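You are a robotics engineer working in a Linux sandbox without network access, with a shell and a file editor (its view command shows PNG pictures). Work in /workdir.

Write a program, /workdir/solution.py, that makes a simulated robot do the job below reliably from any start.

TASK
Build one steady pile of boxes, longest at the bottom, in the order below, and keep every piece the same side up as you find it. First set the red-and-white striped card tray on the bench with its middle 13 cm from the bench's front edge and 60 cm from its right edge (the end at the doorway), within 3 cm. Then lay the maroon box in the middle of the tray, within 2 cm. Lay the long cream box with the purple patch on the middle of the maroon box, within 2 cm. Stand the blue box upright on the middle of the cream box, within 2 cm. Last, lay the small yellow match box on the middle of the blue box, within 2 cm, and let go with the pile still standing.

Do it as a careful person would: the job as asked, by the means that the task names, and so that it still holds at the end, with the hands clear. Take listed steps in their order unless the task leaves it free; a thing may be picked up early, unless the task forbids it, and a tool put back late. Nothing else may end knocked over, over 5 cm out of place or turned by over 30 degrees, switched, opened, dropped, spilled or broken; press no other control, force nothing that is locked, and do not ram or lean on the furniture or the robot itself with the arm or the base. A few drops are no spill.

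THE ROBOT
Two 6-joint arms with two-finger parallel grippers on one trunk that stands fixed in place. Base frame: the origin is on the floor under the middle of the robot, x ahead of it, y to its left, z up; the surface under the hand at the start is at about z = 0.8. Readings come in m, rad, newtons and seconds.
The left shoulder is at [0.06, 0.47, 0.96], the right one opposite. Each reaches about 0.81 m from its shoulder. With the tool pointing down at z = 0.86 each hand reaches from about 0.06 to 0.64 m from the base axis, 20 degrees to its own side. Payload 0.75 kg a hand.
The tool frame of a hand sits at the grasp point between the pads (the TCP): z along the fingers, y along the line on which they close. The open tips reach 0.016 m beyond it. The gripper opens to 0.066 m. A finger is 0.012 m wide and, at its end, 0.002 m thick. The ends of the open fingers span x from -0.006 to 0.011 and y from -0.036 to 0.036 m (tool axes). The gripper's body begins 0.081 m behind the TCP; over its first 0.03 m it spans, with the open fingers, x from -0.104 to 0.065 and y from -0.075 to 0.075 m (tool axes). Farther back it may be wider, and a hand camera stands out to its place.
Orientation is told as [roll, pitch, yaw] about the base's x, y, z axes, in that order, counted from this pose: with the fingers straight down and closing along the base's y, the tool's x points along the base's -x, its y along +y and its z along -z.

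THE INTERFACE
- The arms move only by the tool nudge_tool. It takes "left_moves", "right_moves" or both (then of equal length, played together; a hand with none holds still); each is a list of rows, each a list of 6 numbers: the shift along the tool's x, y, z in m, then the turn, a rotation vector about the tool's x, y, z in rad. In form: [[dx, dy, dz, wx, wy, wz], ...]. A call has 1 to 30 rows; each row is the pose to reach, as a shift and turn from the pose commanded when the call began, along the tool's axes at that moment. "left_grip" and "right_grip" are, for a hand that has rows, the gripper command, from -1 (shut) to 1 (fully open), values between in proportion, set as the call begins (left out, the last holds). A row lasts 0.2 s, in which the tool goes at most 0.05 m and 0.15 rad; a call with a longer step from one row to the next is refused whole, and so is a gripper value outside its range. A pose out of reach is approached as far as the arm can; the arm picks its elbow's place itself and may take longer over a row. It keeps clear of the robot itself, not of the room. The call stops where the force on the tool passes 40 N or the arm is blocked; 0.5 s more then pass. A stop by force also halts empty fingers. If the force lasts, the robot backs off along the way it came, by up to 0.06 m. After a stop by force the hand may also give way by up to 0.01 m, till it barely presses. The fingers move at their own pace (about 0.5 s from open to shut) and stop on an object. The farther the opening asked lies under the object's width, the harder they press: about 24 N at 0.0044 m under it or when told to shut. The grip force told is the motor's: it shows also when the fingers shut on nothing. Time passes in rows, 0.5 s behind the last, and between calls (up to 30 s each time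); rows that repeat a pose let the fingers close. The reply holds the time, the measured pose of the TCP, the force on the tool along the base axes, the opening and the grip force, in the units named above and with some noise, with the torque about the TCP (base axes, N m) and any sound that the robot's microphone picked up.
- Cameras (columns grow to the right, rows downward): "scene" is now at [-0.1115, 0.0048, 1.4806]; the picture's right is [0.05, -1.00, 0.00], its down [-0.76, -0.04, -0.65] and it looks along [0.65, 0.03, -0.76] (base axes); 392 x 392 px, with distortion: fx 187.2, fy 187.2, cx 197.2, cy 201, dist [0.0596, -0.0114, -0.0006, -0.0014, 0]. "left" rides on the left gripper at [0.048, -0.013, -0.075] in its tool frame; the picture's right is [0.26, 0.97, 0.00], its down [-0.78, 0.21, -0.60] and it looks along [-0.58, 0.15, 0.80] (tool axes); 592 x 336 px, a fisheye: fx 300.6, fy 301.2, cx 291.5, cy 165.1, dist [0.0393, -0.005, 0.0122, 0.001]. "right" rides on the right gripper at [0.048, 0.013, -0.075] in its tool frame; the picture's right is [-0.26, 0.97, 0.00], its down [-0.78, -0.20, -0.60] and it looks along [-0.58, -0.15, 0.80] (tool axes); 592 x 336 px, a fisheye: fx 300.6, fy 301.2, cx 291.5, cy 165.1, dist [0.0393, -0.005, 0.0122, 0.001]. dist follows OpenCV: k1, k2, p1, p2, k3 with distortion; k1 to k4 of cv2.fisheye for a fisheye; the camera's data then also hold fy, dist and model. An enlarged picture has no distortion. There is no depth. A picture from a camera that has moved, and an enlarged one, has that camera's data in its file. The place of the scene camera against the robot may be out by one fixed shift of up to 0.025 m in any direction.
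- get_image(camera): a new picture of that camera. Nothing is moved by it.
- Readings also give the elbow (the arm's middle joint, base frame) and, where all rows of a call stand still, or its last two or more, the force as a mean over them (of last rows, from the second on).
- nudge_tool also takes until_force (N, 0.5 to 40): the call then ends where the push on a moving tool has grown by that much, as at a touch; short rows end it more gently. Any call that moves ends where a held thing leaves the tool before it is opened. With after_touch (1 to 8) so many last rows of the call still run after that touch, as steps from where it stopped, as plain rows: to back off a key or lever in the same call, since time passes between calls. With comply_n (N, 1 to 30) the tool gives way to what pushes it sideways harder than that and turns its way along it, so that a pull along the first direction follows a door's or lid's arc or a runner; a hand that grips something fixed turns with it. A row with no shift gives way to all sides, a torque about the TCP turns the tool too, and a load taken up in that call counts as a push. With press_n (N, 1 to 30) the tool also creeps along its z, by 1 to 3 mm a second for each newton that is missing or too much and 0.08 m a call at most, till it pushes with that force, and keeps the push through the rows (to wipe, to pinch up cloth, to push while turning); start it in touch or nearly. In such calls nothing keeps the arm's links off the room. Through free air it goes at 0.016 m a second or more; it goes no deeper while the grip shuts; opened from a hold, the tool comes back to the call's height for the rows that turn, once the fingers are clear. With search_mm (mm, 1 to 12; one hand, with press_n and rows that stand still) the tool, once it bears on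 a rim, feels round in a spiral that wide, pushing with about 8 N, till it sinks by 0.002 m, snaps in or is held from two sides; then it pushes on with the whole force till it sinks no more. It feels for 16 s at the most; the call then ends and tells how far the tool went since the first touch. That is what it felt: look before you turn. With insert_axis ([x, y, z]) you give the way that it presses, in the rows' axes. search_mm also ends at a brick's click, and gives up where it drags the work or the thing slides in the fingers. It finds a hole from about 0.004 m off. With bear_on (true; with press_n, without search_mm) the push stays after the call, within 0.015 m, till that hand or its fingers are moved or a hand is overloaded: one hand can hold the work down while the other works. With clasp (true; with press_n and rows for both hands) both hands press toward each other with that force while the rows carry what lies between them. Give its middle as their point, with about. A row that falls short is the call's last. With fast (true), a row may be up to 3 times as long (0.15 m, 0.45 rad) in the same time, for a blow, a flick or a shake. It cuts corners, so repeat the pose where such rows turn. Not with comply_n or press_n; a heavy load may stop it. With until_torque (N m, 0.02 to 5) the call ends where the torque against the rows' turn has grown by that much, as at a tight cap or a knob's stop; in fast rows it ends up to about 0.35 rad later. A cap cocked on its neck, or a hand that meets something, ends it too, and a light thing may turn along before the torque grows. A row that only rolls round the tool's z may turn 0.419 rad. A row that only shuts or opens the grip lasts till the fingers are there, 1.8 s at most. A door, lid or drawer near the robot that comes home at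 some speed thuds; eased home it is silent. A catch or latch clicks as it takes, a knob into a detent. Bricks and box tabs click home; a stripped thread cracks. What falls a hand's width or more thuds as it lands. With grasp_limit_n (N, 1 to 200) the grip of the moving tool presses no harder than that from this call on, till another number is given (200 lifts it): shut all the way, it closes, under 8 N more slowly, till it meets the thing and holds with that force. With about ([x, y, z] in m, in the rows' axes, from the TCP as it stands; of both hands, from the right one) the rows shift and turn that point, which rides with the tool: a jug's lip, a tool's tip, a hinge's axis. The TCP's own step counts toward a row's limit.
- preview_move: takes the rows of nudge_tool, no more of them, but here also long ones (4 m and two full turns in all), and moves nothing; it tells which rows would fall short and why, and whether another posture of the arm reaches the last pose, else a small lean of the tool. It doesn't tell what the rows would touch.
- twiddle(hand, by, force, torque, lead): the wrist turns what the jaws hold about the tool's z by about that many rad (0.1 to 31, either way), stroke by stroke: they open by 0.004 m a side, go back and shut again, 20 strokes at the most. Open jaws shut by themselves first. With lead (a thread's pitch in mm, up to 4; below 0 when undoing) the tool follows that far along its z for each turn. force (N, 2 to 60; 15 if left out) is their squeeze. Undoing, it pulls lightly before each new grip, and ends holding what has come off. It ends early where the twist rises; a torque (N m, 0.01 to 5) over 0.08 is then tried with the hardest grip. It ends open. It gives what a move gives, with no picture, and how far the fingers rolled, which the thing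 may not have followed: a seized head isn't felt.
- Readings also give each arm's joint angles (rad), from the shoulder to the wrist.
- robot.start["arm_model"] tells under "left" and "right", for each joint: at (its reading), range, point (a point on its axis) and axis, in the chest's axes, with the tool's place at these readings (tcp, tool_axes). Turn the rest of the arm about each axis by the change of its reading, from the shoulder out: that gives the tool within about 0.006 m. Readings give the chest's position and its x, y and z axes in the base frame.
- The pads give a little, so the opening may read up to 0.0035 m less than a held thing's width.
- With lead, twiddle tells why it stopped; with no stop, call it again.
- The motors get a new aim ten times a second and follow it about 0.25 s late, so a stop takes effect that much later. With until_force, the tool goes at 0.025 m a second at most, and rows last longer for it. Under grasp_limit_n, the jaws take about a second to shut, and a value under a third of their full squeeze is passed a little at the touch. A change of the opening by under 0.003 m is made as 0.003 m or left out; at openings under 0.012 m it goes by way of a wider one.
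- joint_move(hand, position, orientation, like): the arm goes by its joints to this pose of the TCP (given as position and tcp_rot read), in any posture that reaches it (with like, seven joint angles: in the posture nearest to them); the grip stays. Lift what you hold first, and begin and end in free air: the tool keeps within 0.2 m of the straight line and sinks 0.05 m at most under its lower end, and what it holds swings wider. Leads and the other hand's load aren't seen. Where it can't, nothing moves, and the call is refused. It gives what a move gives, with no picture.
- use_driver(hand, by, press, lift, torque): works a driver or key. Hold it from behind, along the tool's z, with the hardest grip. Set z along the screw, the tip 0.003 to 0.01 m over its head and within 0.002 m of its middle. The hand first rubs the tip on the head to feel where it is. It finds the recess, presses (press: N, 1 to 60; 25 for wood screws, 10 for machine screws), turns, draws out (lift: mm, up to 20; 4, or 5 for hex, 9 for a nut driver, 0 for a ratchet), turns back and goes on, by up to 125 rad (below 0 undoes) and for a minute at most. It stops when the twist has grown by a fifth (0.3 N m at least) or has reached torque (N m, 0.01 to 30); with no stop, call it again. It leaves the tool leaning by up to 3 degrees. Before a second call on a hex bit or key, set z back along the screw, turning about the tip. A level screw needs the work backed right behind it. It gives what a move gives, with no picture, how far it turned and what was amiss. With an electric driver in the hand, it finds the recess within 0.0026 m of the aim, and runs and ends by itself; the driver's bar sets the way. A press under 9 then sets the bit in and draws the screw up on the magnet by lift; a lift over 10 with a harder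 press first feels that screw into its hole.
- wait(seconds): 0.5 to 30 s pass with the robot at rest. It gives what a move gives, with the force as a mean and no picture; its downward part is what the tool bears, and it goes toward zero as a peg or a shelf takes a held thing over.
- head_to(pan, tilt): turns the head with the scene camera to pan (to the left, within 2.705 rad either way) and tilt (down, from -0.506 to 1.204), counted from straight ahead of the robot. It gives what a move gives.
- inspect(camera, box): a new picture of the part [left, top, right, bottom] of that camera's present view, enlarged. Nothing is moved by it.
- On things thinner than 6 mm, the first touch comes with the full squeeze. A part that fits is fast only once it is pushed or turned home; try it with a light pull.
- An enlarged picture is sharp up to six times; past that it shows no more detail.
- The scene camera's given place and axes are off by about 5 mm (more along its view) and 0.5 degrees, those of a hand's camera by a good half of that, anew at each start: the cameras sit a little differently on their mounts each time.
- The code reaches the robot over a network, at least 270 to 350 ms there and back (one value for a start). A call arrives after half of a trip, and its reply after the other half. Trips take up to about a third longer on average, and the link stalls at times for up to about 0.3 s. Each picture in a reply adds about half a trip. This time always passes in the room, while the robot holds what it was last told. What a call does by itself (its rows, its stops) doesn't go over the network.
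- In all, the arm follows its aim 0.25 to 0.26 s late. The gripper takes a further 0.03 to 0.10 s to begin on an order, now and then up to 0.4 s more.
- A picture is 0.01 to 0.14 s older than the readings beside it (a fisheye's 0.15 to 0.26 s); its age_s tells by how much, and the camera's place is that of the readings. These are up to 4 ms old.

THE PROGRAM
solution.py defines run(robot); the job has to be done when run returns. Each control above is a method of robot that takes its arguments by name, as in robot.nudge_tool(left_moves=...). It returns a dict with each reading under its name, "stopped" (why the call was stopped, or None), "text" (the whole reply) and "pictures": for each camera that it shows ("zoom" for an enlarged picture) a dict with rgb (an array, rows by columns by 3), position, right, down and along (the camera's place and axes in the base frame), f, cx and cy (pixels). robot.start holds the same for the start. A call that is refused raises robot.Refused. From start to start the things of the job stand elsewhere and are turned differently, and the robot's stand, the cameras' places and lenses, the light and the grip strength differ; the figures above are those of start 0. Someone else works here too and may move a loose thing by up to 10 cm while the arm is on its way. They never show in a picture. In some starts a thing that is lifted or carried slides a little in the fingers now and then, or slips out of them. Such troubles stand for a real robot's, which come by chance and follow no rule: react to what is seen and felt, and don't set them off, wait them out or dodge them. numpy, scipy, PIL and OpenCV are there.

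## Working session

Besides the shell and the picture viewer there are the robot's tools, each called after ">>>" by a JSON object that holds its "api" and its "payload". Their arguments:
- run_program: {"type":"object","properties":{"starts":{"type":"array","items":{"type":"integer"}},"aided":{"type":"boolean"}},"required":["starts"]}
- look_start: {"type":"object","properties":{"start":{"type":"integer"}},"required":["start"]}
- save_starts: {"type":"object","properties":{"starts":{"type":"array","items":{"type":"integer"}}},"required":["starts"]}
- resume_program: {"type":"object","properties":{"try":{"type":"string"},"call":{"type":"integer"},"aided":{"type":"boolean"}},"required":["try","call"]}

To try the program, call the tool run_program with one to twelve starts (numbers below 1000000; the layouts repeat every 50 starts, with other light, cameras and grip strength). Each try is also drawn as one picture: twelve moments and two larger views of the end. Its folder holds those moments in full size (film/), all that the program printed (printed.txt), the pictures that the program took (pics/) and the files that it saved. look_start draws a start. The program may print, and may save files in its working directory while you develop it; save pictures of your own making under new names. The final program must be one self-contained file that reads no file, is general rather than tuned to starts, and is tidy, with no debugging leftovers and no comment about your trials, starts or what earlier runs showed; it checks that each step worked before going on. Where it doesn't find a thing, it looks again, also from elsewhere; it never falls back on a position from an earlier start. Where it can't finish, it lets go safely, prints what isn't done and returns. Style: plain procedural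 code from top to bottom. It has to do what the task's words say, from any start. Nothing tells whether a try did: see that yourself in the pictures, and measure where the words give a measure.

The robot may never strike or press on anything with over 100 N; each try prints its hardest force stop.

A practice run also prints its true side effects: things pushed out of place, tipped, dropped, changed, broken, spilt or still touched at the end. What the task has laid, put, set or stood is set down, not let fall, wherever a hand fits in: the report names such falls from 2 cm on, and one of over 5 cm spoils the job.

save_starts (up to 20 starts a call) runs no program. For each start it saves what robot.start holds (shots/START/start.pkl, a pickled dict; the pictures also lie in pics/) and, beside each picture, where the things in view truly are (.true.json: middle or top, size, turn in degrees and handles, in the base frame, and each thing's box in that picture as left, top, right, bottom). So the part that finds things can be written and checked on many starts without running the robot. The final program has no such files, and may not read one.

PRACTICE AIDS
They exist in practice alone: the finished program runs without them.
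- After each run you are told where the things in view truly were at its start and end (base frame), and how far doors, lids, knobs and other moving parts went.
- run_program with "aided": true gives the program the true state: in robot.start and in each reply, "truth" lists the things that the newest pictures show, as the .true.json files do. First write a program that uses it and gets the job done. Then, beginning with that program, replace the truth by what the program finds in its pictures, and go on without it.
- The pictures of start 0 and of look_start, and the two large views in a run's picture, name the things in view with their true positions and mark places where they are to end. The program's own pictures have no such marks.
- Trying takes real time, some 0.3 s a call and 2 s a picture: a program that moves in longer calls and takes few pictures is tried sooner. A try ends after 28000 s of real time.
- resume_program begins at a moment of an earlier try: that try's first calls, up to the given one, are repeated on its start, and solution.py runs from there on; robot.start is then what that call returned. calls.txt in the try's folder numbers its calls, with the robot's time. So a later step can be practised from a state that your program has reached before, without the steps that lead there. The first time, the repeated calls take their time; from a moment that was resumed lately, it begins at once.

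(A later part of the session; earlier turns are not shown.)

```bash
cd /workdir && ls && wc -l src/*.py && cat src/a_geometry.py src/b_vision.py
```

```text
__pycache__
base.py
clean.py
dev.py
devlib.py
ed.py
exp1.py
exp2.py
exp3.py
fit0.py
geo.py
lst.py
mk.sh
mont.py
ov.py
pics
plt.py
rep.py
replay.py
runs
shots
solution.py
src
start0
t1.py
t10.py
t11.py
t12.py
t13.py
t14.py
t15.py
t16.py
t17.py
t18.py
t19.py
t2.py
t3.py
t4.py
t5.py
t6.py
t7.py
t8.py
t9.py
v
  321 src/a_geometry.py
  347 src/b_vision.py
  200 src/c_survey.py
  164 src/d_motion.py
  165 src/e_plan.py
  225 src/f_handle.py
 1422 total
"""Build a pile on the bench: striped tray, maroon box, cream box, blue box, match box.

Every piece is modelled as a cuboid whose edges are fitted to the pictures. The same fit
corrects the cameras' poses, and with them the difference between where a hand is read and
where it really is. All poses are kept in the frame of the corrected scene camera.
"""
import itertools

import cv2
import numpy as np
from scipy.spatial.transform import Rotation

BENCH_Z = 0.8
FROM_FRONT_EDGE = 0.13
FROM_RIGHT_EDGE = 0.60
CLEAR_DEPTH = 0.25  # the bench is free of tools this far from its front edge
EDGE_STEP = 0.05  # the least colour step, per 2 mm, that counts as an edge of the bench

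ORDER = ("tray", "maroon", "cream", "blue", "yellow")
SIZE = {
    "tray": np.array([0.1888, 0.109, 0.0204]),
    "maroon": np.array([0.1296, 0.0545, 0.040]),
    "cream": np.array([0.1238, 0.0316, 0.036]),
    "blue": np.array([0.0456, 0.0496, 0.0873]),
    "yellow": np.array([0.0498, 0.0358, 0.015]),
}
TRAY_FLOOR = 0.0035
TRAY_BEND = 0.0034  # at the rim, the end walls lean outward and both side walls lean one way
TOLERANCE = {"tray": 0.017, "maroon": 0.013, "cream": 0.012, "blue": 0.012, "yellow": 0.012}
GRIP_DEPTH = {"tray": 0.013, "maroon": 0.026, "cream": 0.024, "blue": 0.038, "yellow": 0.012}
CARRY_CLEARANCE = 0.016
MOST_MOVES = 24

HANDS = ("left", "right")
SIDE = {"left": 1, "right": -1}
FULL_OPENING = 0.066
WRIST_TO_TCP = 0.2
ARM_REACH = 0.593  # from the shoulder to the wrist
JOINT_LAG = np.array([0.002, 0.021, 0.0, 0.008, 0.0025, 0.003, 0.004])  # from friction, rad

UP = np.array([0.0, 0.0, 1.0])
TOOL_DOWN = np.diag([-1.0, 1.0, -1.0])
SIGNS = np.array(list(itertools.product((-1.0, 1.0), repeat=3)))
EDGES = [(i, j) for i, j in itertools.combinations(range(8), 2) if i ^ j in (1, 2, 4)]


# ---------------------------------------------------------------- geometry

def turn(vector):
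    return cv2.Rodrigues(np.asarray(vector, float))[0]


def turn_between(start, end):
    """The rotation vector, in base axes, that takes one set of axes to another."""
    return Rotation.from_matrix(end @ start.T).as_rotvec()


def wrap(angle, period=2 * np.pi):
    return (angle + period / 2) % period - period / 2


def level_direction(angle):
    return np.array([np.cos(angle), np.sin(angle), 0.0])


def tool_axes(heading, lean):
    """Fingers down, leaning toward the heading, closing across it."""
    return turn(heading * UP) @ turn([0, -lean, 0]) @ TOOL_DOWN


def upright(name, place, yaw, floor):
    centre = np.array([place[0], place[1], floor + SIZE[name][2] / 2])
    return {"name": name, "p": centre, "R": turn(yaw * UP)}


def yaw_of(thing):
    return np.arctan2(thing["R"][1, 0], thing["R"][0, 0])


def tilt_of(thing):
    return np.arccos(np.clip(thing["R"][2, 2], -1, 1))


def to_world(body, points):
    return body["p"] + points @ body["R"].T


def to_local(body, points):
    return (points - body["p"]) @ body["R"]


def attached(parent, child):
    """The world pose of something whose pose is given in the parent's frame."""
    return dict(child, p=to_world(parent, child["p"]), R=parent["R"] @ child["R"])


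def relative(parent, child):
    return dict(child, p=to_local(parent, child["p"]), R=parent["R"].T @ child["R"])


def inverted(pose):
    return {"p": -pose["p"] @ pose["R"], "R": pose["R"].T}


def offset(body, shift):
    return dict(body, p=body["p"] + shift)


def corners(thing):
    return to_world(thing, SIGNS * SIZE[thing["name"]] / 2)


def bottom_of(thing):
    return corners(thing)[:, 2].min()


def top_of(thing):
    return corners(thing)[:, 2].max()


def along_edges(vertices, spacing):
    """Points along the twelve edges of a six-faced solid."""
    points = []
    for i, j in EDGES:
        count = int(np.linalg.norm(vertices[i] - vertices[j]) / spacing) + 2
        points.append(np.linspace(vertices[i], vertices[j], count))
    return np.vstack(points)


def blocks_of(thing):
    """A piece as (centre, half size) blocks in its own frame; the tray is four walls."""
    half = SIZE[thing["name"]] / 2
    if thing["name"] != "tray":
        return [(np.zeros(3), half)]
    walls = []
    for axis, sign in itertools.product((0, 1), (-1, 1)):
        centre, wall = np.zeros(3), half.copy()
        centre[axis], wall[axis] = sign * (half[axis] - 0.001), 0.001
        walls.append((centre, wall))
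    return walls


def distance_to(thing, points):
    """Distance of each point from the piece, negative inside it."""
    distances = []
    for centre, half in blocks_of(thing):
        gap = np.abs(to_local(thing, points) - centre) - half
        distances.append(np.linalg.norm(np.maximum(gap, 0), axis=1) + np.minimum(gap.max(1), 0))
    return np.min(distances, axis=0)


def outside_footprint(thing, points):
    """Level distance of each point from the rectangle that the piece covers."""
    level_axis = thing["R"][:, np.argmin(np.abs(thing["R"][2]))]
    frame = {"p": thing["p"], "R": turn(np.arctan2(level_axis[1], level_axis[0]) * UP)}
    half = np.abs(to_local(frame, corners(thing))).max(0)
    gap = (np.abs(to_local(frame, points)) - half)[..., :2]
    return np.linalg.norm(np.maximum(gap, 0), axis=-1) + np.minimum(gap.max(-1), 0)


def footprint_gap(first, second):
    return min(outside_footprint(first, along_edges(corners(second), 0.01)).min(),
               outside_footprint(second, along_edges(corners(first), 0.01)).min())


def hidden_by(thing, eye, points, grow=0.001):
    """Which points the piece hides from the eye."""
    origin = to_local(thing, eye)
    rays = (points - eye) @ thing["R"] + 1e-12
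    own_surface = 1 - 0.005 / np.linalg.norm(rays, axis=1)
    hidden = np.zeros(len(points), bool)
    for centre, half in blocks_of(thing):
        low = (centre - half - grow - origin) / rays
        high = (centre + half + grow - origin) / rays
        enter, leave = np.minimum(low, high).max(1), np.maximum(low, high).min(1)
        hidden |= (enter < leave) & (enter < own_surface) & (leave > 0)
    return hidden


# ---------------------------------------------------------------- the robot's own shape

def block(xs, ys, zs):
    return np.stack(np.meshgrid(xs, ys, zs, indexing="ij"), axis=-1).reshape(-1, 3).astype(float)


def finger_solids(opening):
    solids = []
    inner = opening / 2
    for side in (-1, 1):
        tip = block((-0.003, 0.008), (inner, inner + 0.003), (0.016,))
        root = block((-0.025, 0.020), (inner, inner + 0.029), (-0.045,))
        carriage = block((-0.026, 0.026), (inner, inner + 0.036), (-0.081, -0.040))
        solids += [np.vstack([tip, root]) * [1, side, 1], carriage * [1, side, 1]]
    return solids


def body_solids(hand):
    camera_y = -0.013 * SIDE[hand]
    return [
        block((-0.035, 0.038), (-0.075, 0.075), (-0.125, -0.081)),
        block((0.036, 0.068), (camera_y - 0.015, camera_y + 0.015), (-0.105, -0.068)),
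        block((-0.106, -0.030), (-0.026, 0.026), (-0.150, -0.078)),
        block((-0.045, 0.045), (-0.045, 0.045), (-0.245, -0.120)),
    ]


def hand_points(hand, opening):
    solids = finger_solids(opening) + body_solids(hand)
    return np.vstack([along_edges(solid, 0.012) for solid in solids])


def finger_edges():
    """Points and directions along the open fingers' outline, as a hand camera sees it."""
    outline = [((0.0075, -0.0002, 0.016), (-0.0019, -0.0002, 0.016), 3),
               ((-0.0019, -0.0002, 0.016), (-0.0181, 0.0042, -0.030), 8),
               ((0.0075, 0.0032, 0.016), (0.0138, 0.0162, -0.015), 8)]
    points, directions = [], []
    for side, (start, end, count) in itertools.product((-1, 1), outline):
        start, end = (np.array([start, end]) + [0, FULL_OPENING / 2, 0]) * [1, side, 1]
        for part in 0.1 + 0.8 * (np.arange(count) + 0.5) / count:
            points.append(start + part * (end - start))
            directions.append((end - start) / np.linalg.norm(end - start))
    return np.array(points), np.array(directions)


# ---------------------------------------------------------------- kinematics

def forward(job, hand, angles):
    """The tool's pose at these joint angles, with every joint's axis and a point on it."""
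    model = job["arm"][hand]
    axes_now, origin = job["chest"]["R"], job["chest"]["p"]
    axes, points = [], []
    for axis, point, rest, angle in zip(model["axis"], model["point"], model["at"], angles):
        axes.append(axes_now @ axis)
        points.append(axes_now @ point + origin)
        axes_now = axes_now @ turn(axis * (angle - rest))
        origin = points[-1] - axes_now @ point
    p = axes_now @ model["tcp"] + origin
    axes, points = np.array(axes), np.array(points)
    jacobian = np.vstack([np.cross(axes, p - points).T, axes.T])
    return {"p": p, "R": axes_now @ model["tool_axes"].T, "joints": points, "jacobian": jacobian}


def inverse(job, hand, pose, angles):
    """The joint angles near the given ones that come closest to the pose."""
    low, high = job["arm"][hand]["range"].T
    weight = np.array([1, 1, 1, 0.2, 0.2, 0.2])
    for _ in range(40):
        now = forward(job, hand, angles)
        error = weight * np.r_[pose["p"] - now["p"], turn_between(now["R"], pose["R"])]
        if np.linalg.norm(error) < 5e-5:
            break
        jacobian = weight[:, None] * now["jacobian"]
        step = jacobian.T @ np.linalg.solve(jacobian @ jacobian.T + 1e-4 * np.eye(6), error)
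        angles = np.clip(angles + step * min(1, 0.3 / np.abs(step).max()), low, high)
    return angles


def joint_angles(job, hand):
    return np.array(job["read"][hand + "_joint angles"])


def opening_of(job, hand):
    return job["read"][hand + "_gripper_width"]


def read_pose(job, hand):
    axes = Rotation.from_euler("xyz", job["read"][hand + "_tcp_rot"]).as_matrix() @ TOOL_DOWN
    return {"p": np.array(job["read"][hand + "_position"]), "R": axes}


# ---------------------------------------------------------------- how far the hands are off

def posture(job, hand, angles):
    """What a hand's error (shift, then turn) is made of at these joint angles."""
    pose = forward(job, hand, angles)
    basis = np.zeros((6, 17))
    basis[3:, :7] = 0.035 * pose["jacobian"][3:]
    basis[:3, 7:14] = 0.008 * pose["jacobian"][:3]
    basis[:3, 14:] = 0.003 * pose["R"]
    return {"hand": hand, "angles": angles, "basis": basis}


def error_covariance(first, second):
    """Both hands share the scene camera's shift; each adds its own, smooth with posture."""
    shared = np.diag([0.015, 0.015, 0.006, 0.004, 0.004, 0.008]) ** 2
    if first["hand"] != second["hand"]:
        return shared
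    apart = np.sum((first["angles"] - second["angles"]) ** 2 * [4, 4, 0, 4, 1, 1, 1])
    local = np.exp(-apart / 2) * np.diag([0.002] * 3 + [0.008] * 3) ** 2
    return shared + first["basis"] @ second["basis"].T + local


def learn_error(job, hand, error, noise):
    job["sightings"].append(dict(posture(job, hand, joint_angles(job, hand)), error=error))
    job["noises"].append(noise)
    seen = job["sightings"]
    total = np.block([[error_covariance(a, b) for b in seen] for a in seen])
    for k, own in enumerate(job["noises"]):
        total[6 * k:6 * k + 6, 6 * k:6 * k + 6] += own
    job["error weights"] = np.linalg.inv(total)


def expected_error(job, hand, angles):
    """Mean and covariance of a hand's error, by Gaussian regression on all sightings."""
    here = posture(job, hand, angles)
    covariance = error_covariance(here, here)
    if not job["sightings"]:
        return np.zeros(6), covariance
    link = np.hstack([error_covariance(here, seen) for seen in job["sightings"]])
    gain = link @ job["error weights"]
    errors = np.concatenate([seen["error"] for seen in job["sightings"]])
    return gain @ errors, covariance - gain @ link.T


def true_pose(job, hand):
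    pose = read_pose(job, hand)
    error = expected_error(job, hand, joint_angles(job, hand))[0]
    return {"p": pose["p"] + error[:3], "R": turn(error[3:]) @ pose["R"]}


# ---------------------------------------------------------------- pictures

def project(view, points):
    x, y, z = np.moveaxis(to_local(view, points), -1, 0)
    if view["model"] == "fisheye":
        radius = np.hypot(x, y) + 1e-12
        angle = np.arctan2(radius, z)
        square = angle * angle
        k1, k2, k3, k4 = view["dist"]
        scale = angle * (1 + square * (k1 + square * (k2 + square * (k3 + square * k4)))) / radius
        x, y = x * scale, y * scale
    else:
        x, y = x / np.maximum(z, 1e-3), y / np.maximum(z, 1e-3)
        if view["model"] == "radial":
            square = x * x + y * y
            scale = 1 + square * (view["dist"][0] + square * view["dist"][1])
            x, y = x * scale, y * scale
    return np.stack([view["f"] * x + view["cx"], view["fy"] * y + view["cy"]], axis=-1)


def pick(image, pixels):
    """The image's values at the nearest pixels."""
    columns = np.clip(np.rint(pixels[..., 0]), 0, image.shape[1] - 1).astype(int)
    rows = np.clip(np.rint(pixels[..., 1]), 0, image.shape[0] - 1).astype(int)
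    return image[rows, columns]


def in_sight(view, points, things=(), grow=0.001):
    """Which points lie in the picture, hidden by neither the robot nor these things."""
    pixels = project(view, points)
    height, width = view["rgb"].shape[:2]
    seen = np.all((pixels > 4) & (pixels < [width - 5, height - 5]), axis=1)
    seen &= to_local(view, points)[:, 2] > 0.01
    seen &= np.linalg.norm(points - view["p"], axis=1) < pick(view["robot depth"], pixels)
    for thing in things:
        seen &= ~hidden_by(thing, view["p"], points, grow)
    return seen


def new_view(picture):
    logs = np.log(picture["rgb"].astype(np.float32) + 12)
    grey = logs.mean(2, keepdims=True)
    return {
        "rgb": picture["rgb"], "p": np.array(picture["position"], float),
        "R": Rotation.from_matrix(np.column_stack(
            [picture["right"], picture["down"], picture["along"]])).as_matrix(),
        "model": picture.get("model"), "dist": picture.get("dist"), "f": picture["f"],
        "fy": picture.get("fy", picture["f"]), "cx": picture["cx"], "cy": picture["cy"],
        "contrast": cv2.GaussianBlur(grey + 2 * (logs - grey), (0, 0), 0.8),
        "robot depth": np.full(grey.shape[:2], np.inf, np.float32), "maps": {},
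    }


def mask_robot(job, view, own_hand=None):
    """Note how near the robot's own parts are in every pixel that they cover."""
    for hand in HANDS:
        pose = true_pose(job, hand)
        solids = finger_solids(opening_of(job, hand))
< truncated lines 432-436 >
...id + grow * np.sign(solid - solid.mean(0))) for solid in solids]
        if hand != own_hand:
            joints = forward(job, hand, joint_angles(job, hand))["joints"]
            for start, end in ((joints[1], joints[3]), (joints[3], joints[5])):
                solids += [centre + 0.035 * SIGNS for centre in np.linspace(start, end, 6)]
        for solid in solids:
            points = along_edges(solid, 0.02)
            local = to_local(view, points)
            ahead = local[:, 2] > 0.15 * np.linalg.norm(local, axis=1)
            if ahead.sum() < 3:
                continue
            cover = np.zeros(view["robot depth"].shape, np.uint8)
            hull = cv2.convexHull(np.rint(project(view, points[ahead])).astype(np.int32))
            cv2.fillConvexPoly(cover, hull, 1)
            depth = np.linalg.norm(local, axis=1).min()
            np.minimum(view["robot depth"], depth, out=view["robot depth"], where=cover > 0)


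def ramp(values, zero_at, one_at):
    return np.clip((values - zero_at) / (one_at - zero_at), 0, 1)


def mark_colours(job, view):
    """How much every pixel looks like each piece, with the bench as the neutral colour."""
    logs = np.log(cv2.GaussianBlur(view["rgb"].astype(np.float32), (0, 0), 1.0) + 8)
    tones = np.dstack([logs[..., 0] - logs[..., 1], logs[..., 2] - logs[..., 1], logs.mean(2)])
    bench = block(np.arange(0.02, CLEAR_DEPTH - 0.01, 0.01), np.arange(0.02, 1.2, 0.01), (0,))
    bench = to_world(job["bench"], bench)
    seen = in_sight(view, bench, job["things"].values(), 0.008)
    samples = pick(tones, project(view, bench[seen])) if seen.sum() > 20 else tones[::8, ::8]
    red, blue, light = np.moveaxis(tones - np.median(samples.reshape(-1, 3), axis=0), -1, 0)
    pale = ramp(light, 0.35, 0.65) * ramp(np.abs(blue), 0.42, 0.28)
    stripe = ramp(red, 0.3, 0.5) * ramp(light, -0.1, 0.2)
    purple = ramp(blue, 0.25, 0.4) * ramp(red, -0.05, 0.05) * ramp(light, 0.0, 0.3)
    view["colour"] = {
        "tray": np.maximum(pale, stripe),
        "maroon": ramp(red + blue, 0.1, 0.22) * ramp(red, 0.03, 0.1) * ramp(light, 0.6, 0.4),
        "cream": np.maximum(pale, purple),
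        "blue": ramp(blue - red, 0.4, 0.7),
        "yellow": ramp(blue, -0.17, -0.33) * ramp(red + blue, -0.08, -0.2),
        "bench": (ramp(np.abs(red), 0.18, 0.1) * ramp(np.abs(blue), 0.25, 0.15)
                  * ramp(light, 0.75, 0.55)),
    }


def edge_map(view, blur):
    """Edge strength by direction, as the cosine and sine of twice the edge normal's angle."""
    if ("edges", blur) not in view["maps"]:
        dx = cv2.Sobel(view["contrast"], -1, 1, 0) / 8
        dy = cv2.Sobel(view["contrast"], -1, 0, 1) / 8
        xx, xy, yy = (dx * dx).sum(2), (dx * dy).sum(2), (dy * dy).sum(2)
        directed = np.dstack([xx - yy, 2 * xy]) / (xx + yy + 0.05 ** 2)[..., None]
        view["maps"]["edges", blur] = cv2.GaussianBlur(directed, (0, 0), blur)
    return view["maps"]["edges", blur]


def colour_map(view, name, blur):
    if (name, blur) not in view["maps"]:
        view["maps"][name, blur] = cv2.GaussianBlur(view["colour"][name], (0, 0), blur)
    return view["maps"][name, blur]


def from_above(view, image, xs, ys, z, things):
    """The image laid out on the level plane at this height, and where nothing hides that."""
    points = block(xs, ys, (z,))
    pixels = project(view, points).astype(np.float32).reshape(len(xs), len(ys), 2)
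    laid_out = cv2.remap(image, pixels, None, cv2.INTER_LINEAR, borderMode=cv2.BORDER_REPLICATE)
    return laid_out, in_sight(view, points, things).reshape(len(xs), len(ys))


# ---------------------------------------------------------------- fitting models to pictures

def freedom(pivot, covariance, mean=None):
    """An unknown shift and turn about the pivot, to be given to a camera or a piece."""
    mean = np.zeros(6) if mean is None else mean
    if np.ndim(covariance) == 1:
        covariance = np.diag(np.square(covariance))
    return {"pivot": pivot, "covariance": covariance, "mean": mean, "x": mean.copy()}


def current(body):
    """The camera or piece where its freedom now puts it."""
    free = body.get("free")
    if free is None:
        return body
    turned = turn(free["x"][3:])
    p = free["pivot"] + free["x"][:3] + turned @ (body["p"] - free["pivot"])
    return dict(body, p=p, R=turned @ body["R"], free=None)


def facing_edges(view, thing, spacing):
    """Points on the edges that face the camera, their directions, and which are outline."""
    half = SIZE[thing["name"]] / 2
    eye = to_local(thing, view["p"])
    vertices = SIGNS * half
    if thing["name"] == "tray":
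        rim = SIGNS[:, 2] > 0
        vertices[rim, 0] += TRAY_BEND * SIGNS[rim, 0]
        vertices[rim, 1] += TRAY_BEND
    pixels = project(view, to_world(thing, vertices))
    points, directions, outline = [np.zeros((0, 3))], [np.zeros((0, 3))], []
    for i, j in EDGES:
        middle = (SIGNS[i] + SIGNS[j]) / 2
        facing = (eye * middle - half)[middle != 0] / np.linalg.norm(eye - middle * half)
        if facing.max() < 0 or 0 < facing.min() < 0.06:
            continue
        if thing["name"] == "tray" and (middle[2] == 0 or 0 < facing[0] < 0.15):
            continue
        count = int(np.clip(np.linalg.norm(pixels[i] - pixels[j]) / spacing, 2, 20))
        parts = 0.05 + 0.9 * (np.arange(count) + 0.5) / count
        span = vertices[j] - vertices[i]
        points.append(vertices[i] + parts[:, None] * span)
        directions.append(np.tile(span / np.linalg.norm(span), (count, 1)))
        outline += [facing.min() <= 0] * count
    return np.vstack(points), np.vstack(directions), np.array(outline, bool)


def visible_edges(view, thing, others, spacing=8):
    """Edge points in sight: places, pixels, outward normals in the picture, outline flags."""
    if thing["name"] == "fingers":
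        points, directions = finger_edges()
        outline = np.zeros(len(points), bool)
    else:
        points, directions, outline = facing_edges(view, thing, spacing)
    points, directions = to_world(thing, points), directions @ thing["R"].T
    seen = in_sight(view, points, [other for other in others if other["name"] != thing["name"]])
    points, directions, outline = points[seen], directions[seen], outline[seen]
    pixels = project(view, points)
    tangents = project(view, points + 1e-4 * directions) - pixels
    normals = tangents[:, ::-1] * [-1, 1] / (np.linalg.norm(tangents, axis=1)[:, None] + 1e-12)
    inward = ((pixels - project(view, thing["p"])) * normals).sum(1) < 0
    normals[inward] *= -1
    return points, pixels, normals, outline


def visible_faces(view, thing, others):
    """Points in sight on the faces that are turned to the camera."""
    half = SIZE[thing["name"]] / 2
    eye = to_local(thing, view["p"])
    grid = np.array(list(itertools.product((-0.7, -0.25, 0.25, 0.7), repeat=2)))
    points = [np.zeros((0, 3))]
    for axis in range(3):
        if abs(eye[axis]) - half[axis] > 0.2 * np.linalg.norm(eye):
            points.append(np.insert(grid, axis, np.sign(eye[axis]), axis=1) * half)
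    points = to_world(thing, np.vstack(points))
    return points[in_sight(view, points, [o for o in others if o["name"] != thing["name"]])]


def nearest_edges(view, pixels, normals, reach):
    """How far along each normal the likeliest edge in the picture lies, and how clear it is."""
    across = np.arange(-reach - 1.5, reach + 1.6, 0.5)
    lengthwise = np.arange(-4, 4.1, 2)
    tangents = normals[:, ::-1] * [-1, 1]
    grid = (pixels[:, None, None] + normals[:, None, None] * across[:, None, None]
            + tangents[:, None, None] * lengthwise[:, None])
    strips = cv2.remap(view["contrast"], grid.reshape(len(pixels), -1, 2).astype(np.float32),
                       None, cv2.INTER_LINEAR, borderMode=cv2.BORDER_REPLICATE)
    profiles = strips.reshape(*grid.shape[:3], 3).mean(2)
    slope = np.linalg.norm(profiles[:, 4:] - profiles[:, :-4], axis=2) / 2
    before, here, after, across = slope[:, :-2], slope[:, 1:-1], slope[:, 2:], across[3:-3]
    merit = ((here >= before) & (here > after)) * np.sqrt(here) * np.exp(-(across / reach) ** 2)
    best = np.arange(len(pixels)), merit.argmax(1)
    bend = np.minimum(before[best] - 2 * here[best] + after[best], -1e-9)
    clarity = ramp(here[best], 0.015, 0.07) * (merit[best] > 0)
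    distance = across[best[1]] + 0.25 * (before[best] - after[best]) / bend
    return np.where(clarity > 0, distance, reach), clarity


def adjust(views, things, reaches=(6, 4, 3, 3, 2)):
    """Refine every freedom of these views and things until the edges meet the pictures."""
    freedoms = list({id(body["free"]): body["free"]
                     for body in views + things if body.get("free")}.values())
    column = {id(free): slice(6 * k, 6 * k + 6) for k, free in enumerate(freedoms)}
    prior = np.zeros((6 * len(freedoms), 6 * len(freedoms)))
    for free in freedoms:
        prior[column[id(free)], column[id(free)]] = np.linalg.inv(free["covariance"])
    for reach in reaches:
        rows, distances, clarities = [np.zeros((0, len(prior)))], [[]], [[]]
        things_now = [current(thing) for thing in things]
        for view, (thing, thing_now) in itertools.product(views, zip(things, things_now)):
            if not (view.get("free") or thing.get("free")):
                continue
            view_now = current(view)
            points, pixels, normals, _ = visible_edges(view_now, thing_now, things_now)
            if len(points) == 0:
                continue
            distance, clarity = nearest_edges(view, pixels, normals, reach)
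            pull = np.column_stack([((project(view_now, points + 1e-5 * axis) - pixels)
                                     * normals).sum(1) / 1e-5 for axis in np.eye(3)])
            row = np.zeros((len(points), len(prior)))
            for free, sign in ((thing.get("free"), 1), (view.get("free"), -1)):
                if free:
                    lever = points - free["pivot"] - free["x"][:3]
                    row[:, column[id(free)]] += sign * np.hstack([pull, np.cross(lever, pull)])
            rows.append(row)
            distances.append(distance)
            clarities.append(clarity * (0.5 if thing["name"] == "tray" else 1))
        rows, distances, clarities = np.vstack(rows), np.hstack(distances), np.hstack(clarities)
        strayed = np.concatenate([free["x"] - free["mean"] for free in freedoms])
        step = np.zeros(len(prior))
        for k in range(8):
            misses = (distances - rows @ step) / max(1.2, reach * 0.7 ** k)
            weights = clarities / (1 + misses ** 2) ** 2 / 1.5 ** 2
            evidence = rows.T @ (rows * weights[:, None])
            step = np.linalg.solve(evidence + prior, rows.T @ (weights * distances) - prior @ strayed)
        for free in freedoms:
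            free["x"] = free["x"] + step[column[id(free)]]
    spread = np.linalg.inv(evidence + prior)
    for free in freedoms:
        free["spread"] = spread[column[id(free)], column[id(free)]]


def agreement(views, thing, things):
    """How well the pictures bear a piece out: edge points met, edge points in sight, colour."""
    thing, things = current(thing), [current(other) for other in things]
    met, count, colours = 0.0, 0, []
    for view in map(current, views):
        points, pixels, normals, _ = visible_edges(view, thing, things)
        if len(points):
            distance, clarity = nearest_edges(view, pixels, normals, 3)
            met += np.sum(ramp(np.abs(distance), 2.5, 1.2) * ramp(clarity, 0, 0.4))
            count += len(points)
        if "colour" in view:
            faces = project(view, visible_faces(view, thing, things))
            colours += list(pick(view["colour"][thing["name"]], faces))
    return {"met": met, "count": count, "share": met / max(count, 1),
            "colour": np.mean(colours) if colours else 0.0}


def rate(views, things, free, trials, blur):
    """A score for each trial value of one freedom, from edge and colour maps."""
    turns = Rotation.from_rotvec(trials[:, 3:]).as_matrix()
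    back = turn(free["x"][3:])
    things_now = [current(thing) for thing in things]
    scores = np.zeros(len(trials))
    for view, (thing, thing_now) in itertools.product(views, zip(things, things_now)):
        if thing.get("free") is not free and view.get("free") is not free:
            continue
        view_now = current(view)
        points, _, normals, outline = visible_edges(view_now, thing_now, things_now, 14)
        if len(points) == 0:
            continue
        if "colour" in view:
            points = np.vstack([points, visible_faces(view_now, thing_now, things_now)[::2]])
        if thing.get("free") is free:
            arms = (points - free["pivot"] - free["x"][:3]) @ back
            moved = arms @ turns.transpose(0, 2, 1) + free["pivot"] + trials[:, None, :3]
            pixels = project(view_now, moved)
        else:
            pixels = project(view, (points - free["pivot"] - trials[:, None, :3]) @ turns + free["pivot"])
        on_edges, on_faces = pixels[:, :len(normals)], pixels[:, len(normals):]
        doubled = np.column_stack([normals[:, 0] ** 2 - normals[:, 1] ** 2, 2 * normals.prod(1)])
        scores += (pick(edge_map(view, blur), on_edges) * doubled).sum((1, 2))
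        if "colour" in view:
            colours = colour_map(view, thing["name"], blur)
            rim, outward = on_edges[:, outline], (blur + 1) * normals[outline]
            scores += 0.4 * (pick(colours, rim - outward) - pick(colours, rim + outward)).sum(1)
            scores += 0.3 * pick(colours, on_faces).sum(1)
    strayed = trials - free["mean"]
    return scores - 0.1 * ((strayed @ np.linalg.inv(free["covariance"])) * strayed).sum(1)


def search(views, things, free, count=2500):
    """Find one freedom by ever finer random trials, then refine the best of them."""
    random = np.random.default_rng(0)
    scatter = np.linalg.cholesky(free["covariance"]).T
    best = free["mean"][None]
    for width, blur, keep in ((1.4, 5.0, 30), (0.4, 3.0, 15), (0.15, 2.0, 60)):
        parents = best[np.arange(count) % len(best)]
        trials = np.vstack([best, parents + width * random.normal(size=(count, 6)) @ scatter])
        best = trials[np.argsort(-rate(views, things, free, trials, blur))[:keep]]
        free["x"] = best[0]
    involved = [thing for thing in things if thing.get("free") is free] or things
    unlike = np.linalg.norm((best - best[0]) @ np.linalg.inv(scatter), axis=1)
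    only_this = [[dict(body, free=free) if body.get("free") is free else current(body) for body in bodies]
                 for bodies in (views, things)]
    results = []
    for start in (best[0], best[np.argmax(unlike)]):
        free["x"] = start
        adjust(*only_this)
        met = sum(agreement(views, thing, things)["met"] for thing in involved)
        results.append((met, free["x"], free["spread"]))
    _, free["x"], free["spread"] = max(results, key=lambda result: result[0])
```

```bash
cd /workdir && cat src/c_survey.py src/d_motion.py
```

```text
# ---------------------------------------------------------------- taking pictures

def scene_view(job, place, size):
    """An enlarged scene picture, `size` pixels of the whole view wide, around a place."""
    whole = job["whole scene"]
    limit = np.array(whole["rgb"].shape[1::-1]) - size
    left, top = (int(v) for v in np.clip(project(whole, place) - size / 2, 0, limit))
    reply = job["robot"].inspect(camera="scene", box=[left, top, left + size, top + size])
    return corrected_scene(job, reply["pictures"]["zoom"])


def corrected_scene(job, picture):
    view = current(dict(new_view(picture), free=job["scene error"]))
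    mask_robot(job, view)
    mark_colours(job, view)
    return view


def wide_views(job):
    """Overlapping pictures of the front of the bench."""
    places = [to_world(job["bench"], np.array([0.13, along, 0.0])) for along in (0.24, 0.62, 1.0)]
    return [scene_view(job, place, 140) for place in places]


def hand_view(job, hand):
    """A hand camera's picture, free to be off by as much as that hand may be."""
    view = new_view(job["robot"].get_image(camera=hand)["pictures"][hand])
    pose = read_pose(job, hand)
    view["p"] = view["p"] + pose["R"] @ job["mount"][hand]
    mean, covariance = expected_error(job, hand, joint_angles(job, hand))
    view["free"] = freedom(pose["p"], covariance + np.diag([0.001] * 3 + [0.005] * 3) ** 2, mean)
    mask_robot(job, current(view), hand)
    view_now = current(view)
    mark_colours(job, view_now)
    view["colour"] = view_now["colour"]
    return view


def finger_view(job, hand, picture):
    """A picture of the open fingers, with the camera's pose in the tool's frame."""
    return relative(read_pose(job, hand), new_view(picture))


def calibrate_mount(job, hand, views):
    """Find from the fingers' outline how far the camera sits from its nominal place."""
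    fingers = {"name": "fingers", "p": np.zeros(3), "R": np.eye(3)}
    free = freedom(np.zeros(3), [0.0025] * 3 + [1e-4] * 3)
    views = [dict(view, free=free) for view in views]
    search(views, [fingers], free)
    if agreement(views, fingers, [])["share"] > 0.55:
        job["mount"][hand] = free["x"][:3]


def sight_hand(job, hand, wanted=None):
    """Look with a hand and learn its error; None if the known pieces aren't where expected."""
    view = hand_view(job, hand)
    free, things = view["free"], list(job["things"].values())
    search([view], things, free)
    fits = {thing["name"]: agreement([view], thing, things) for thing in things}
    met = sum(fit["met"] for fit in fits.values())
    if met < 15 or met < 0.5 * sum(fit["count"] for fit in fits.values()):
        return None
    if wanted and (fits[wanted]["count"] < 10 or fits[wanted]["share"] < 0.5):
        return None
    prior = np.linalg.inv(free["covariance"])
    evidence = np.linalg.inv(free["spread"]) - 0.999 * prior
    noise = np.linalg.inv(evidence)
    error = free["x"] + noise @ prior @ (free["x"] - free["mean"])
    learn_error(job, hand, error, noise + np.diag([0.0006] * 3 + [0.004] * 3) ** 2)
    return view


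# ---------------------------------------------------------------- finding the bench and the pieces

def on_a_level(thing, shift, twist):
    """The piece, free to slide and turn on what it stands on."""
    return dict(thing, free=freedom(thing["p"], [shift, shift, 1e-4, 1e-3, 1e-3, twist]))


def likely_places(job, view, model, others):
    """The best few places and turns of a piece by its colour, from a top view of the picture."""
    cell = 0.004
    xs = job["bench"]["p"][0] + np.arange(-0.12, CLEAR_DEPTH + 0.2, cell)
    ys = job["bench"]["p"][1] + np.arange(-0.08, 1.4, cell)
    height = model["p"][2]
    colour, seen = from_above(view, view["colour"][model["name"]], xs, ys, height, others)
    points = block(xs, ys, (height,))
    if seen.sum() < 100:
        return []
    evidence = np.where(seen, colour - 0.4, 0).astype(np.float32)
    sight = points[seen.ravel()].mean(0) - view["p"]
    found = []
    for yaw in np.arange(0, np.pi, np.pi / 18):
        shape = corners(dict(model, R=turn(yaw * UP) @ model["R"])) - model["p"]
        shadow = (shape - shape[:, 2:] * sight / sight[2])[:, 1::-1] / cell + 35
        inside = np.zeros((71, 71), np.uint8)
        cv2.fillConvexPoly(inside, cv2.convexHull(np.rint(shadow * 16).astype(np.int32)), 1, shift=4)
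        around = cv2.dilate(inside, np.ones((9, 9), np.uint8)) - inside
        template = inside / inside.sum() - around / around.sum()
        match = cv2.filter2D(evidence, -1, template.astype(np.float32), borderType=cv2.BORDER_CONSTANT)
        for _ in range(3):
            i, j = np.unravel_index(match.argmax(), match.shape)
            found.append((match[i, j], np.array([xs[i], ys[j], height]), yaw))
            match[max(i - 12, 0):i + 13, max(j - 12, 0):j + 13] = -1
    places = []
    for match, p, yaw in sorted(found, key=lambda entry: -entry[0]):
        if match > 0.25 and all(np.linalg.norm(p - place["p"]) > 0.04 for place in places):
            places.append(dict(model, p=p, R=turn(yaw * UP) @ model["R"], match=match))
    return places[:3]


def others_than(job, name):
    return [thing for thing in job["things"].values() if thing["name"] != name]


def fit_thing(job, views, thing, count=1200):
    """Fit a piece that has a freedom; the result carries how well the pictures agree."""
    things = others_than(job, thing["name"]) + [thing]
    search(views, things, thing["free"], count)
    fit = agreement(views, thing, things)
    convincing = fit["count"] >= 8 and fit["share"] > 0.5 and fit["colour"] > 0.45
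    return dict(current(thing), fit=fit, merit=fit["share"] + 0.5 * fit["colour"], sure=convincing)


def fit_standing(job, views, thing, shift, twist):
    """Fit a piece on its level; one that looks nearly the same another way round, both ways."""
    best = fit_thing(job, views, on_a_level(thing, shift, twist))
    other_way = {"tray": np.pi, "blue": np.pi / 2}.get(thing["name"])
    if other_way and tilt_of(thing) < 0.3:
        turned = on_a_level(dict(best, R=turn(other_way * UP) @ best["R"]), 0.003, 0.03)
        best = max(best, fit_thing(job, views, turned), key=lambda fit: fit["merit"])
    return best


def find_in(job, views, models):
    """The best convincing fit of any of these models of one piece, anywhere in the pictures."""
    places = [(place, view) for view in views for model in models
              for place in likely_places(job, view, model, others_than(job, model["name"]))]
    places.sort(key=lambda entry: -entry[0]["match"])
    fits = [fit_standing(job, [view], place, 0.006, 0.15) for place, view in places[:3 * len(models)]]
    fits = [fit for fit in fits if fit["sure"]]
    return max(fits, key=lambda fit: fit["merit"] + fit["match"], default=None)


def step_profiles(job, views, xs, ys, axis):
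    """Colour steps along one base axis in a top view of the bench, summed over the pictures."""
    steps, counts = 0, 0
    for view in views:
        picture, seen = from_above(view, view["contrast"], xs, ys, BENCH_Z, job["things"].values())
        seen = cv2.erode(seen.astype(np.uint8), np.ones((7, 7), np.uint8))
        steps += np.gradient(cv2.GaussianBlur(picture, (0, 0), 1.0), axis=axis) * seen[..., None]
        counts += seen
    return steps, counts


def line_strengths(steps, seen, slope, pieces):
    """For every row, the colour step that most of a line with this slope has in common."""
    height, width = seen.shape
    shear = np.float32([[1, 0, 0], [slope, 1, -slope * width / 2]])
    flags = cv2.INTER_LINEAR | cv2.WARP_INVERSE_MAP
    steps = cv2.warpAffine(steps, shear, (width, height), flags=flags)
    seen = cv2.warpAffine(seen.astype(np.float32), shear, (width, height), flags=flags)
    means = [steps[:, part].sum(1) / (seen[:, part].sum(1, keepdims=True) + 3)
             for part in np.array_split(np.arange(width), pieces)]
    return np.linalg.norm(np.median(means, axis=0), axis=1)


def find_bench(job, views):
    """The bench's front right corner, with x pointing into the bench and y along its front."""
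    cell = 0.002
    behind = np.median([thing["p"][0] for thing in job["things"].values()]) - 0.03
    xs, ys = np.arange(behind - 0.25, behind, cell), np.arange(-0.5, 0.5, cell)
    steps, seen = step_profiles(job, views, xs, ys, 0)
    slope = max(np.arange(-0.2, 0.2, 0.004), key=lambda s: np.sum(line_strengths(steps, seen, s, 9) ** 2))
    strength = line_strengths(steps, seen, slope, 9)
    peaks = (strength[1:-1] > strength[2:]) & (strength[1:-1] >= strength[:-2]) & (strength[1:-1] > EDGE_STEP)
    if not peaks.any():
        return None
    front = np.array([xs[1:-1][peaks].max(), ys.mean(), BENCH_Z])
    axes = turn(-np.arctan(slope) * UP)
    xs, ys = front[0] - 0.6 * slope + np.arange(0.02, 0.2, cell), np.arange(-0.95, -0.35, cell)
    steps, seen = step_profiles(job, views, xs, ys, 1)
    strength = line_strengths(steps.transpose(1, 0, 2).copy(), seen.T.copy(), -slope, 5)
    if strength.max() < EDGE_STEP:
        return None
    right = np.array([xs.mean(), ys[strength.argmax()], BENCH_Z])
    return {"p": front + axes[:, 1] * ((right - front) @ axes[:, 1]), "R": axes}


def calibrate_scene(job, views):
    """The pieces' known sizes give the scene camera's true height and lean over the bench."""
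    free = freedom(views[0]["p"], [0.015, 0.015, 0.015, 0.006, 0.006, 0.006])
    views = [dict(view, free=free) for view in views]
    things = [on_a_level(thing, 0.05, 0.1) for thing in job["things"].values()]
    adjust(views, things, (4, 4, 3, 3, 3, 2, 2))
    job["scene error"] = free
    job["things"] = {thing["name"]: current(thing) for thing in things}
    return [current(view) for view in views]


# ---------------------------------------------------------------- moving the arms

def heading_of(pose):
    return np.arctan2(-pose["R"][0, 1], pose["R"][1, 1])


def shoulder_of(job, hand):
    return to_world(job["chest"], job["arm"][hand]["point"][1])


def wrist_from_shoulder(job, hand, pose):
    return pose["p"] - WRIST_TO_TCP * pose["R"][:, 2] - shoulder_of(job, hand)


def twist_of(job, hand, pose):
    """The hand's heading, counted from the direction in which its arm points."""
    x, y, _ = wrist_from_shoulder(job, hand, pose)
    return wrap(heading_of(pose) - np.arctan2(y, x))


def send(job, hand, aims, grip=None):
    """One call of nudge_tool through these commanded poses; False if it was stopped."""
    rows = [np.zeros(6)]
    for aim in aims + aims[-1:]:
        step = relative(job["aim"][hand], aim)
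        row = np.r_[step["p"], turn_between(np.eye(3), step["R"])]
        change = row - rows[-1]
        count = int(max(np.linalg.norm(change[:3]) / 0.045, np.linalg.norm(change[3:]) / 0.14)) + 1
        rows += list(np.linspace(rows[-1], row, count + 1)[1:])
    rows = rows[1:31]
    arguments = {hand + "_moves": [row.tolist() for row in rows]}
    if grip is not None:
        arguments[hand + "_grip"] = grip
    job["read"] = job["robot"].nudge_tool(**arguments)
    last = attached(job["aim"][hand], {"p": rows[-1][:3], "R": turn(rows[-1][3:])})
    job["aim"][hand] = read_pose(job, hand) if job["read"]["stopped"] else last
    move_load(job, hand)
    return not job["read"]["stopped"]


def set_opening(job, hand, opening):
    grip = float(np.clip(2 * opening / FULL_OPENING - 1, -1, 1))
    send(job, hand, [job["aim"][hand]] * 3, grip)


def drive(job, hand, poses):
    """Lead a hand through true poses. Each joint trails its aim by its friction and its sag."""
    start = wanted = expected = joint_angles(job, hand)
    sag = job["sag"][hand]
    lead = inverse(job, hand, job["aim"][hand], start) - sag
    aims = []
    for pose in poses:
        error = expected_error(job, hand, wanted)[0]
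        reading = {"p": pose["p"] - error[:3], "R": turn(-error[3:]) @ pose["R"]}
        wanted = inverse(job, hand, reading, wanted)
        ahead = wanted - expected
        lead = np.where(np.abs(ahead) > 0.0015, wanted + np.sign(ahead) * JOINT_LAG, lead)
        expected = np.clip(expected, lead - JOINT_LAG, lead + JOINT_LAG)
        aims.append(forward(job, hand, lead + sag))
    if not send(job, hand, aims):
        return False
    gain = 0.9 if np.abs(expected - start).max() > 0.15 else 0.6
    job["sag"][hand] = np.clip(sag + gain * (expected - joint_angles(job, hand)), -0.06, 0.06)
    return True


def relax(job, hand):
    """Bring the aim back to where the hand is, so that it neither presses nor creeps."""
    send(job, hand, [forward(job, hand, joint_angles(job, hand) + job["sag"][hand])])


def move_load(job, hand):
    load = job["load"][hand]
    if load:
        job["things"][load["name"]] = attached(true_pose(job, hand), load)


def follow(job, hand, poses, pace=0.005):
    """Go straight from each of these poses to the next, by so many metres a row."""
    steps = [true_pose(job, hand)]
    for pose in poses:
        last = steps[-1]
        shift, turning = pose["p"] - last["p"], turn_between(last["R"], pose["R"])
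        count = int(max(np.linalg.norm(shift), np.linalg.norm(turning) / 4) / pace) + 1
        steps += [{"p": last["p"] + part * shift, "R": turn(part * turning) @ last["R"]}
                  for part in np.arange(1, count + 1) / count]
    return all(drive(job, hand, steps[k:k + 22]) for k in range(1, len(steps), 22))


def is_near(pose, goal, shift, angle):
    return (np.linalg.norm(pose["p"] - goal["p"]) < shift
            and np.linalg.norm(turn_between(pose["R"], goal["R"])) < angle)


def settle(job, hand, pose, shift=0.002):
    """Go straight to a pose and correct until the readings agree with it."""
    for _ in range(4):
        if is_near(true_pose(job, hand), pose, shift, 10 * shift):
            return True
        if not follow(job, hand, [pose]):
            return False
    return is_near(true_pose(job, hand), pose, 2 * shift, 20 * shift)


def ground_under(job, points):
    """The height of the bench, and of the tools and bottles that stand farther back on it."""
    depth = to_local(job["bench"], points)[:, 0]
    return BENCH_Z + 0.18 * ramp(depth, CLEAR_DEPTH + 0.01, CLEAR_DEPTH + 0.15)


def lowest_safe(job, hand, pose, clearance):
    """The least height of the TCP at which the hand and its load pass over everything."""
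    points = hand_points(hand, opening_of(job, hand))
    load = job["load"][hand]
    if load:
        half = SIGNS * SIZE[load["name"]] / 2
        shells = [along_edges(half * scale, 0.012) for scale in (1, [0.4, 0.4, 1])]
        points = np.vstack([points, to_world(load, np.vstack(shells))])
    points = to_world(pose, points)
    ground = ground_under(job, points)
    for thing in others_than(job, load and load["name"]):
        near = outside_footprint(thing, points) < 0.025
        ground[near] = np.maximum(ground[near], top_of(thing))
    return pose["p"][2] + (ground + clearance - points[:, 2]).max()


def raised_clear(job, hand, pose, clearance):
    return offset(pose, UP * max(0, lowest_safe(job, hand, pose, clearance) - pose["p"][2]))


def travel(job, hand, end):
    """Go to a pose, rising over what lies between. A load is otherwise kept close to the bench."""
    start = true_pose(job, hand)
    swing = heading_of(end) - heading_of(start)
    twists = twist_of(job, hand, end) - twist_of(job, hand, start)
    swing = twists + wrap(swing - twists)
    rest = turn_between(turn(swing * UP) @ start["R"], end["R"])
    shift = end["p"] - start["p"]
    count = int(max(np.linalg.norm(shift) / 0.02, (abs(swing) + np.linalg.norm(rest)) / 0.08)) + 1
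    poses = [{"p": start["p"] + part * shift,
              "R": turn((part - 1) * swing * UP) @ turn(part * rest) @ turn(swing * UP) @ start["R"]}
             for part in np.linspace(0, 1, count + 1)]
    loaded = job["load"][hand] is not None
    heights = np.array([lowest_safe(job, hand, pose, CARRY_CLEARANCE if loaded else 0.025) for pose in poses])
    held_up = [0, count] if loaded else range(count + 1)
    heights[held_up] = np.maximum(heights[held_up], [poses[k]["p"][2] for k in held_up])
    index = np.arange(count + 1)
    heights = (heights - 0.025 * np.abs(index - index[:, None])).max(1)
    poses = [offset(pose, UP * (height - pose["p"][2])) for pose, height in zip(poses, heights)]
    return follow(job, hand, poses + [end], 0.021)


def rest_pose(job, hand):
    """A pose in which the arm is out of the way and out of the scene camera's view."""
    return {"p": shoulder_of(job, hand) + [0.24, -0.05 * SIDE[hand], 0.14], "R": TOOL_DOWN}


def withdraw(job, hand):
    if not is_near(true_pose(job, hand), rest_pose(job, hand), 0.04, 0.3):
        travel(job, hand, rest_pose(job, hand))
    if opening_of(job, hand) < FULL_OPENING - 0.002 and not job["load"][hand]:
        set_opening(job, hand, FULL_OPENING)
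```

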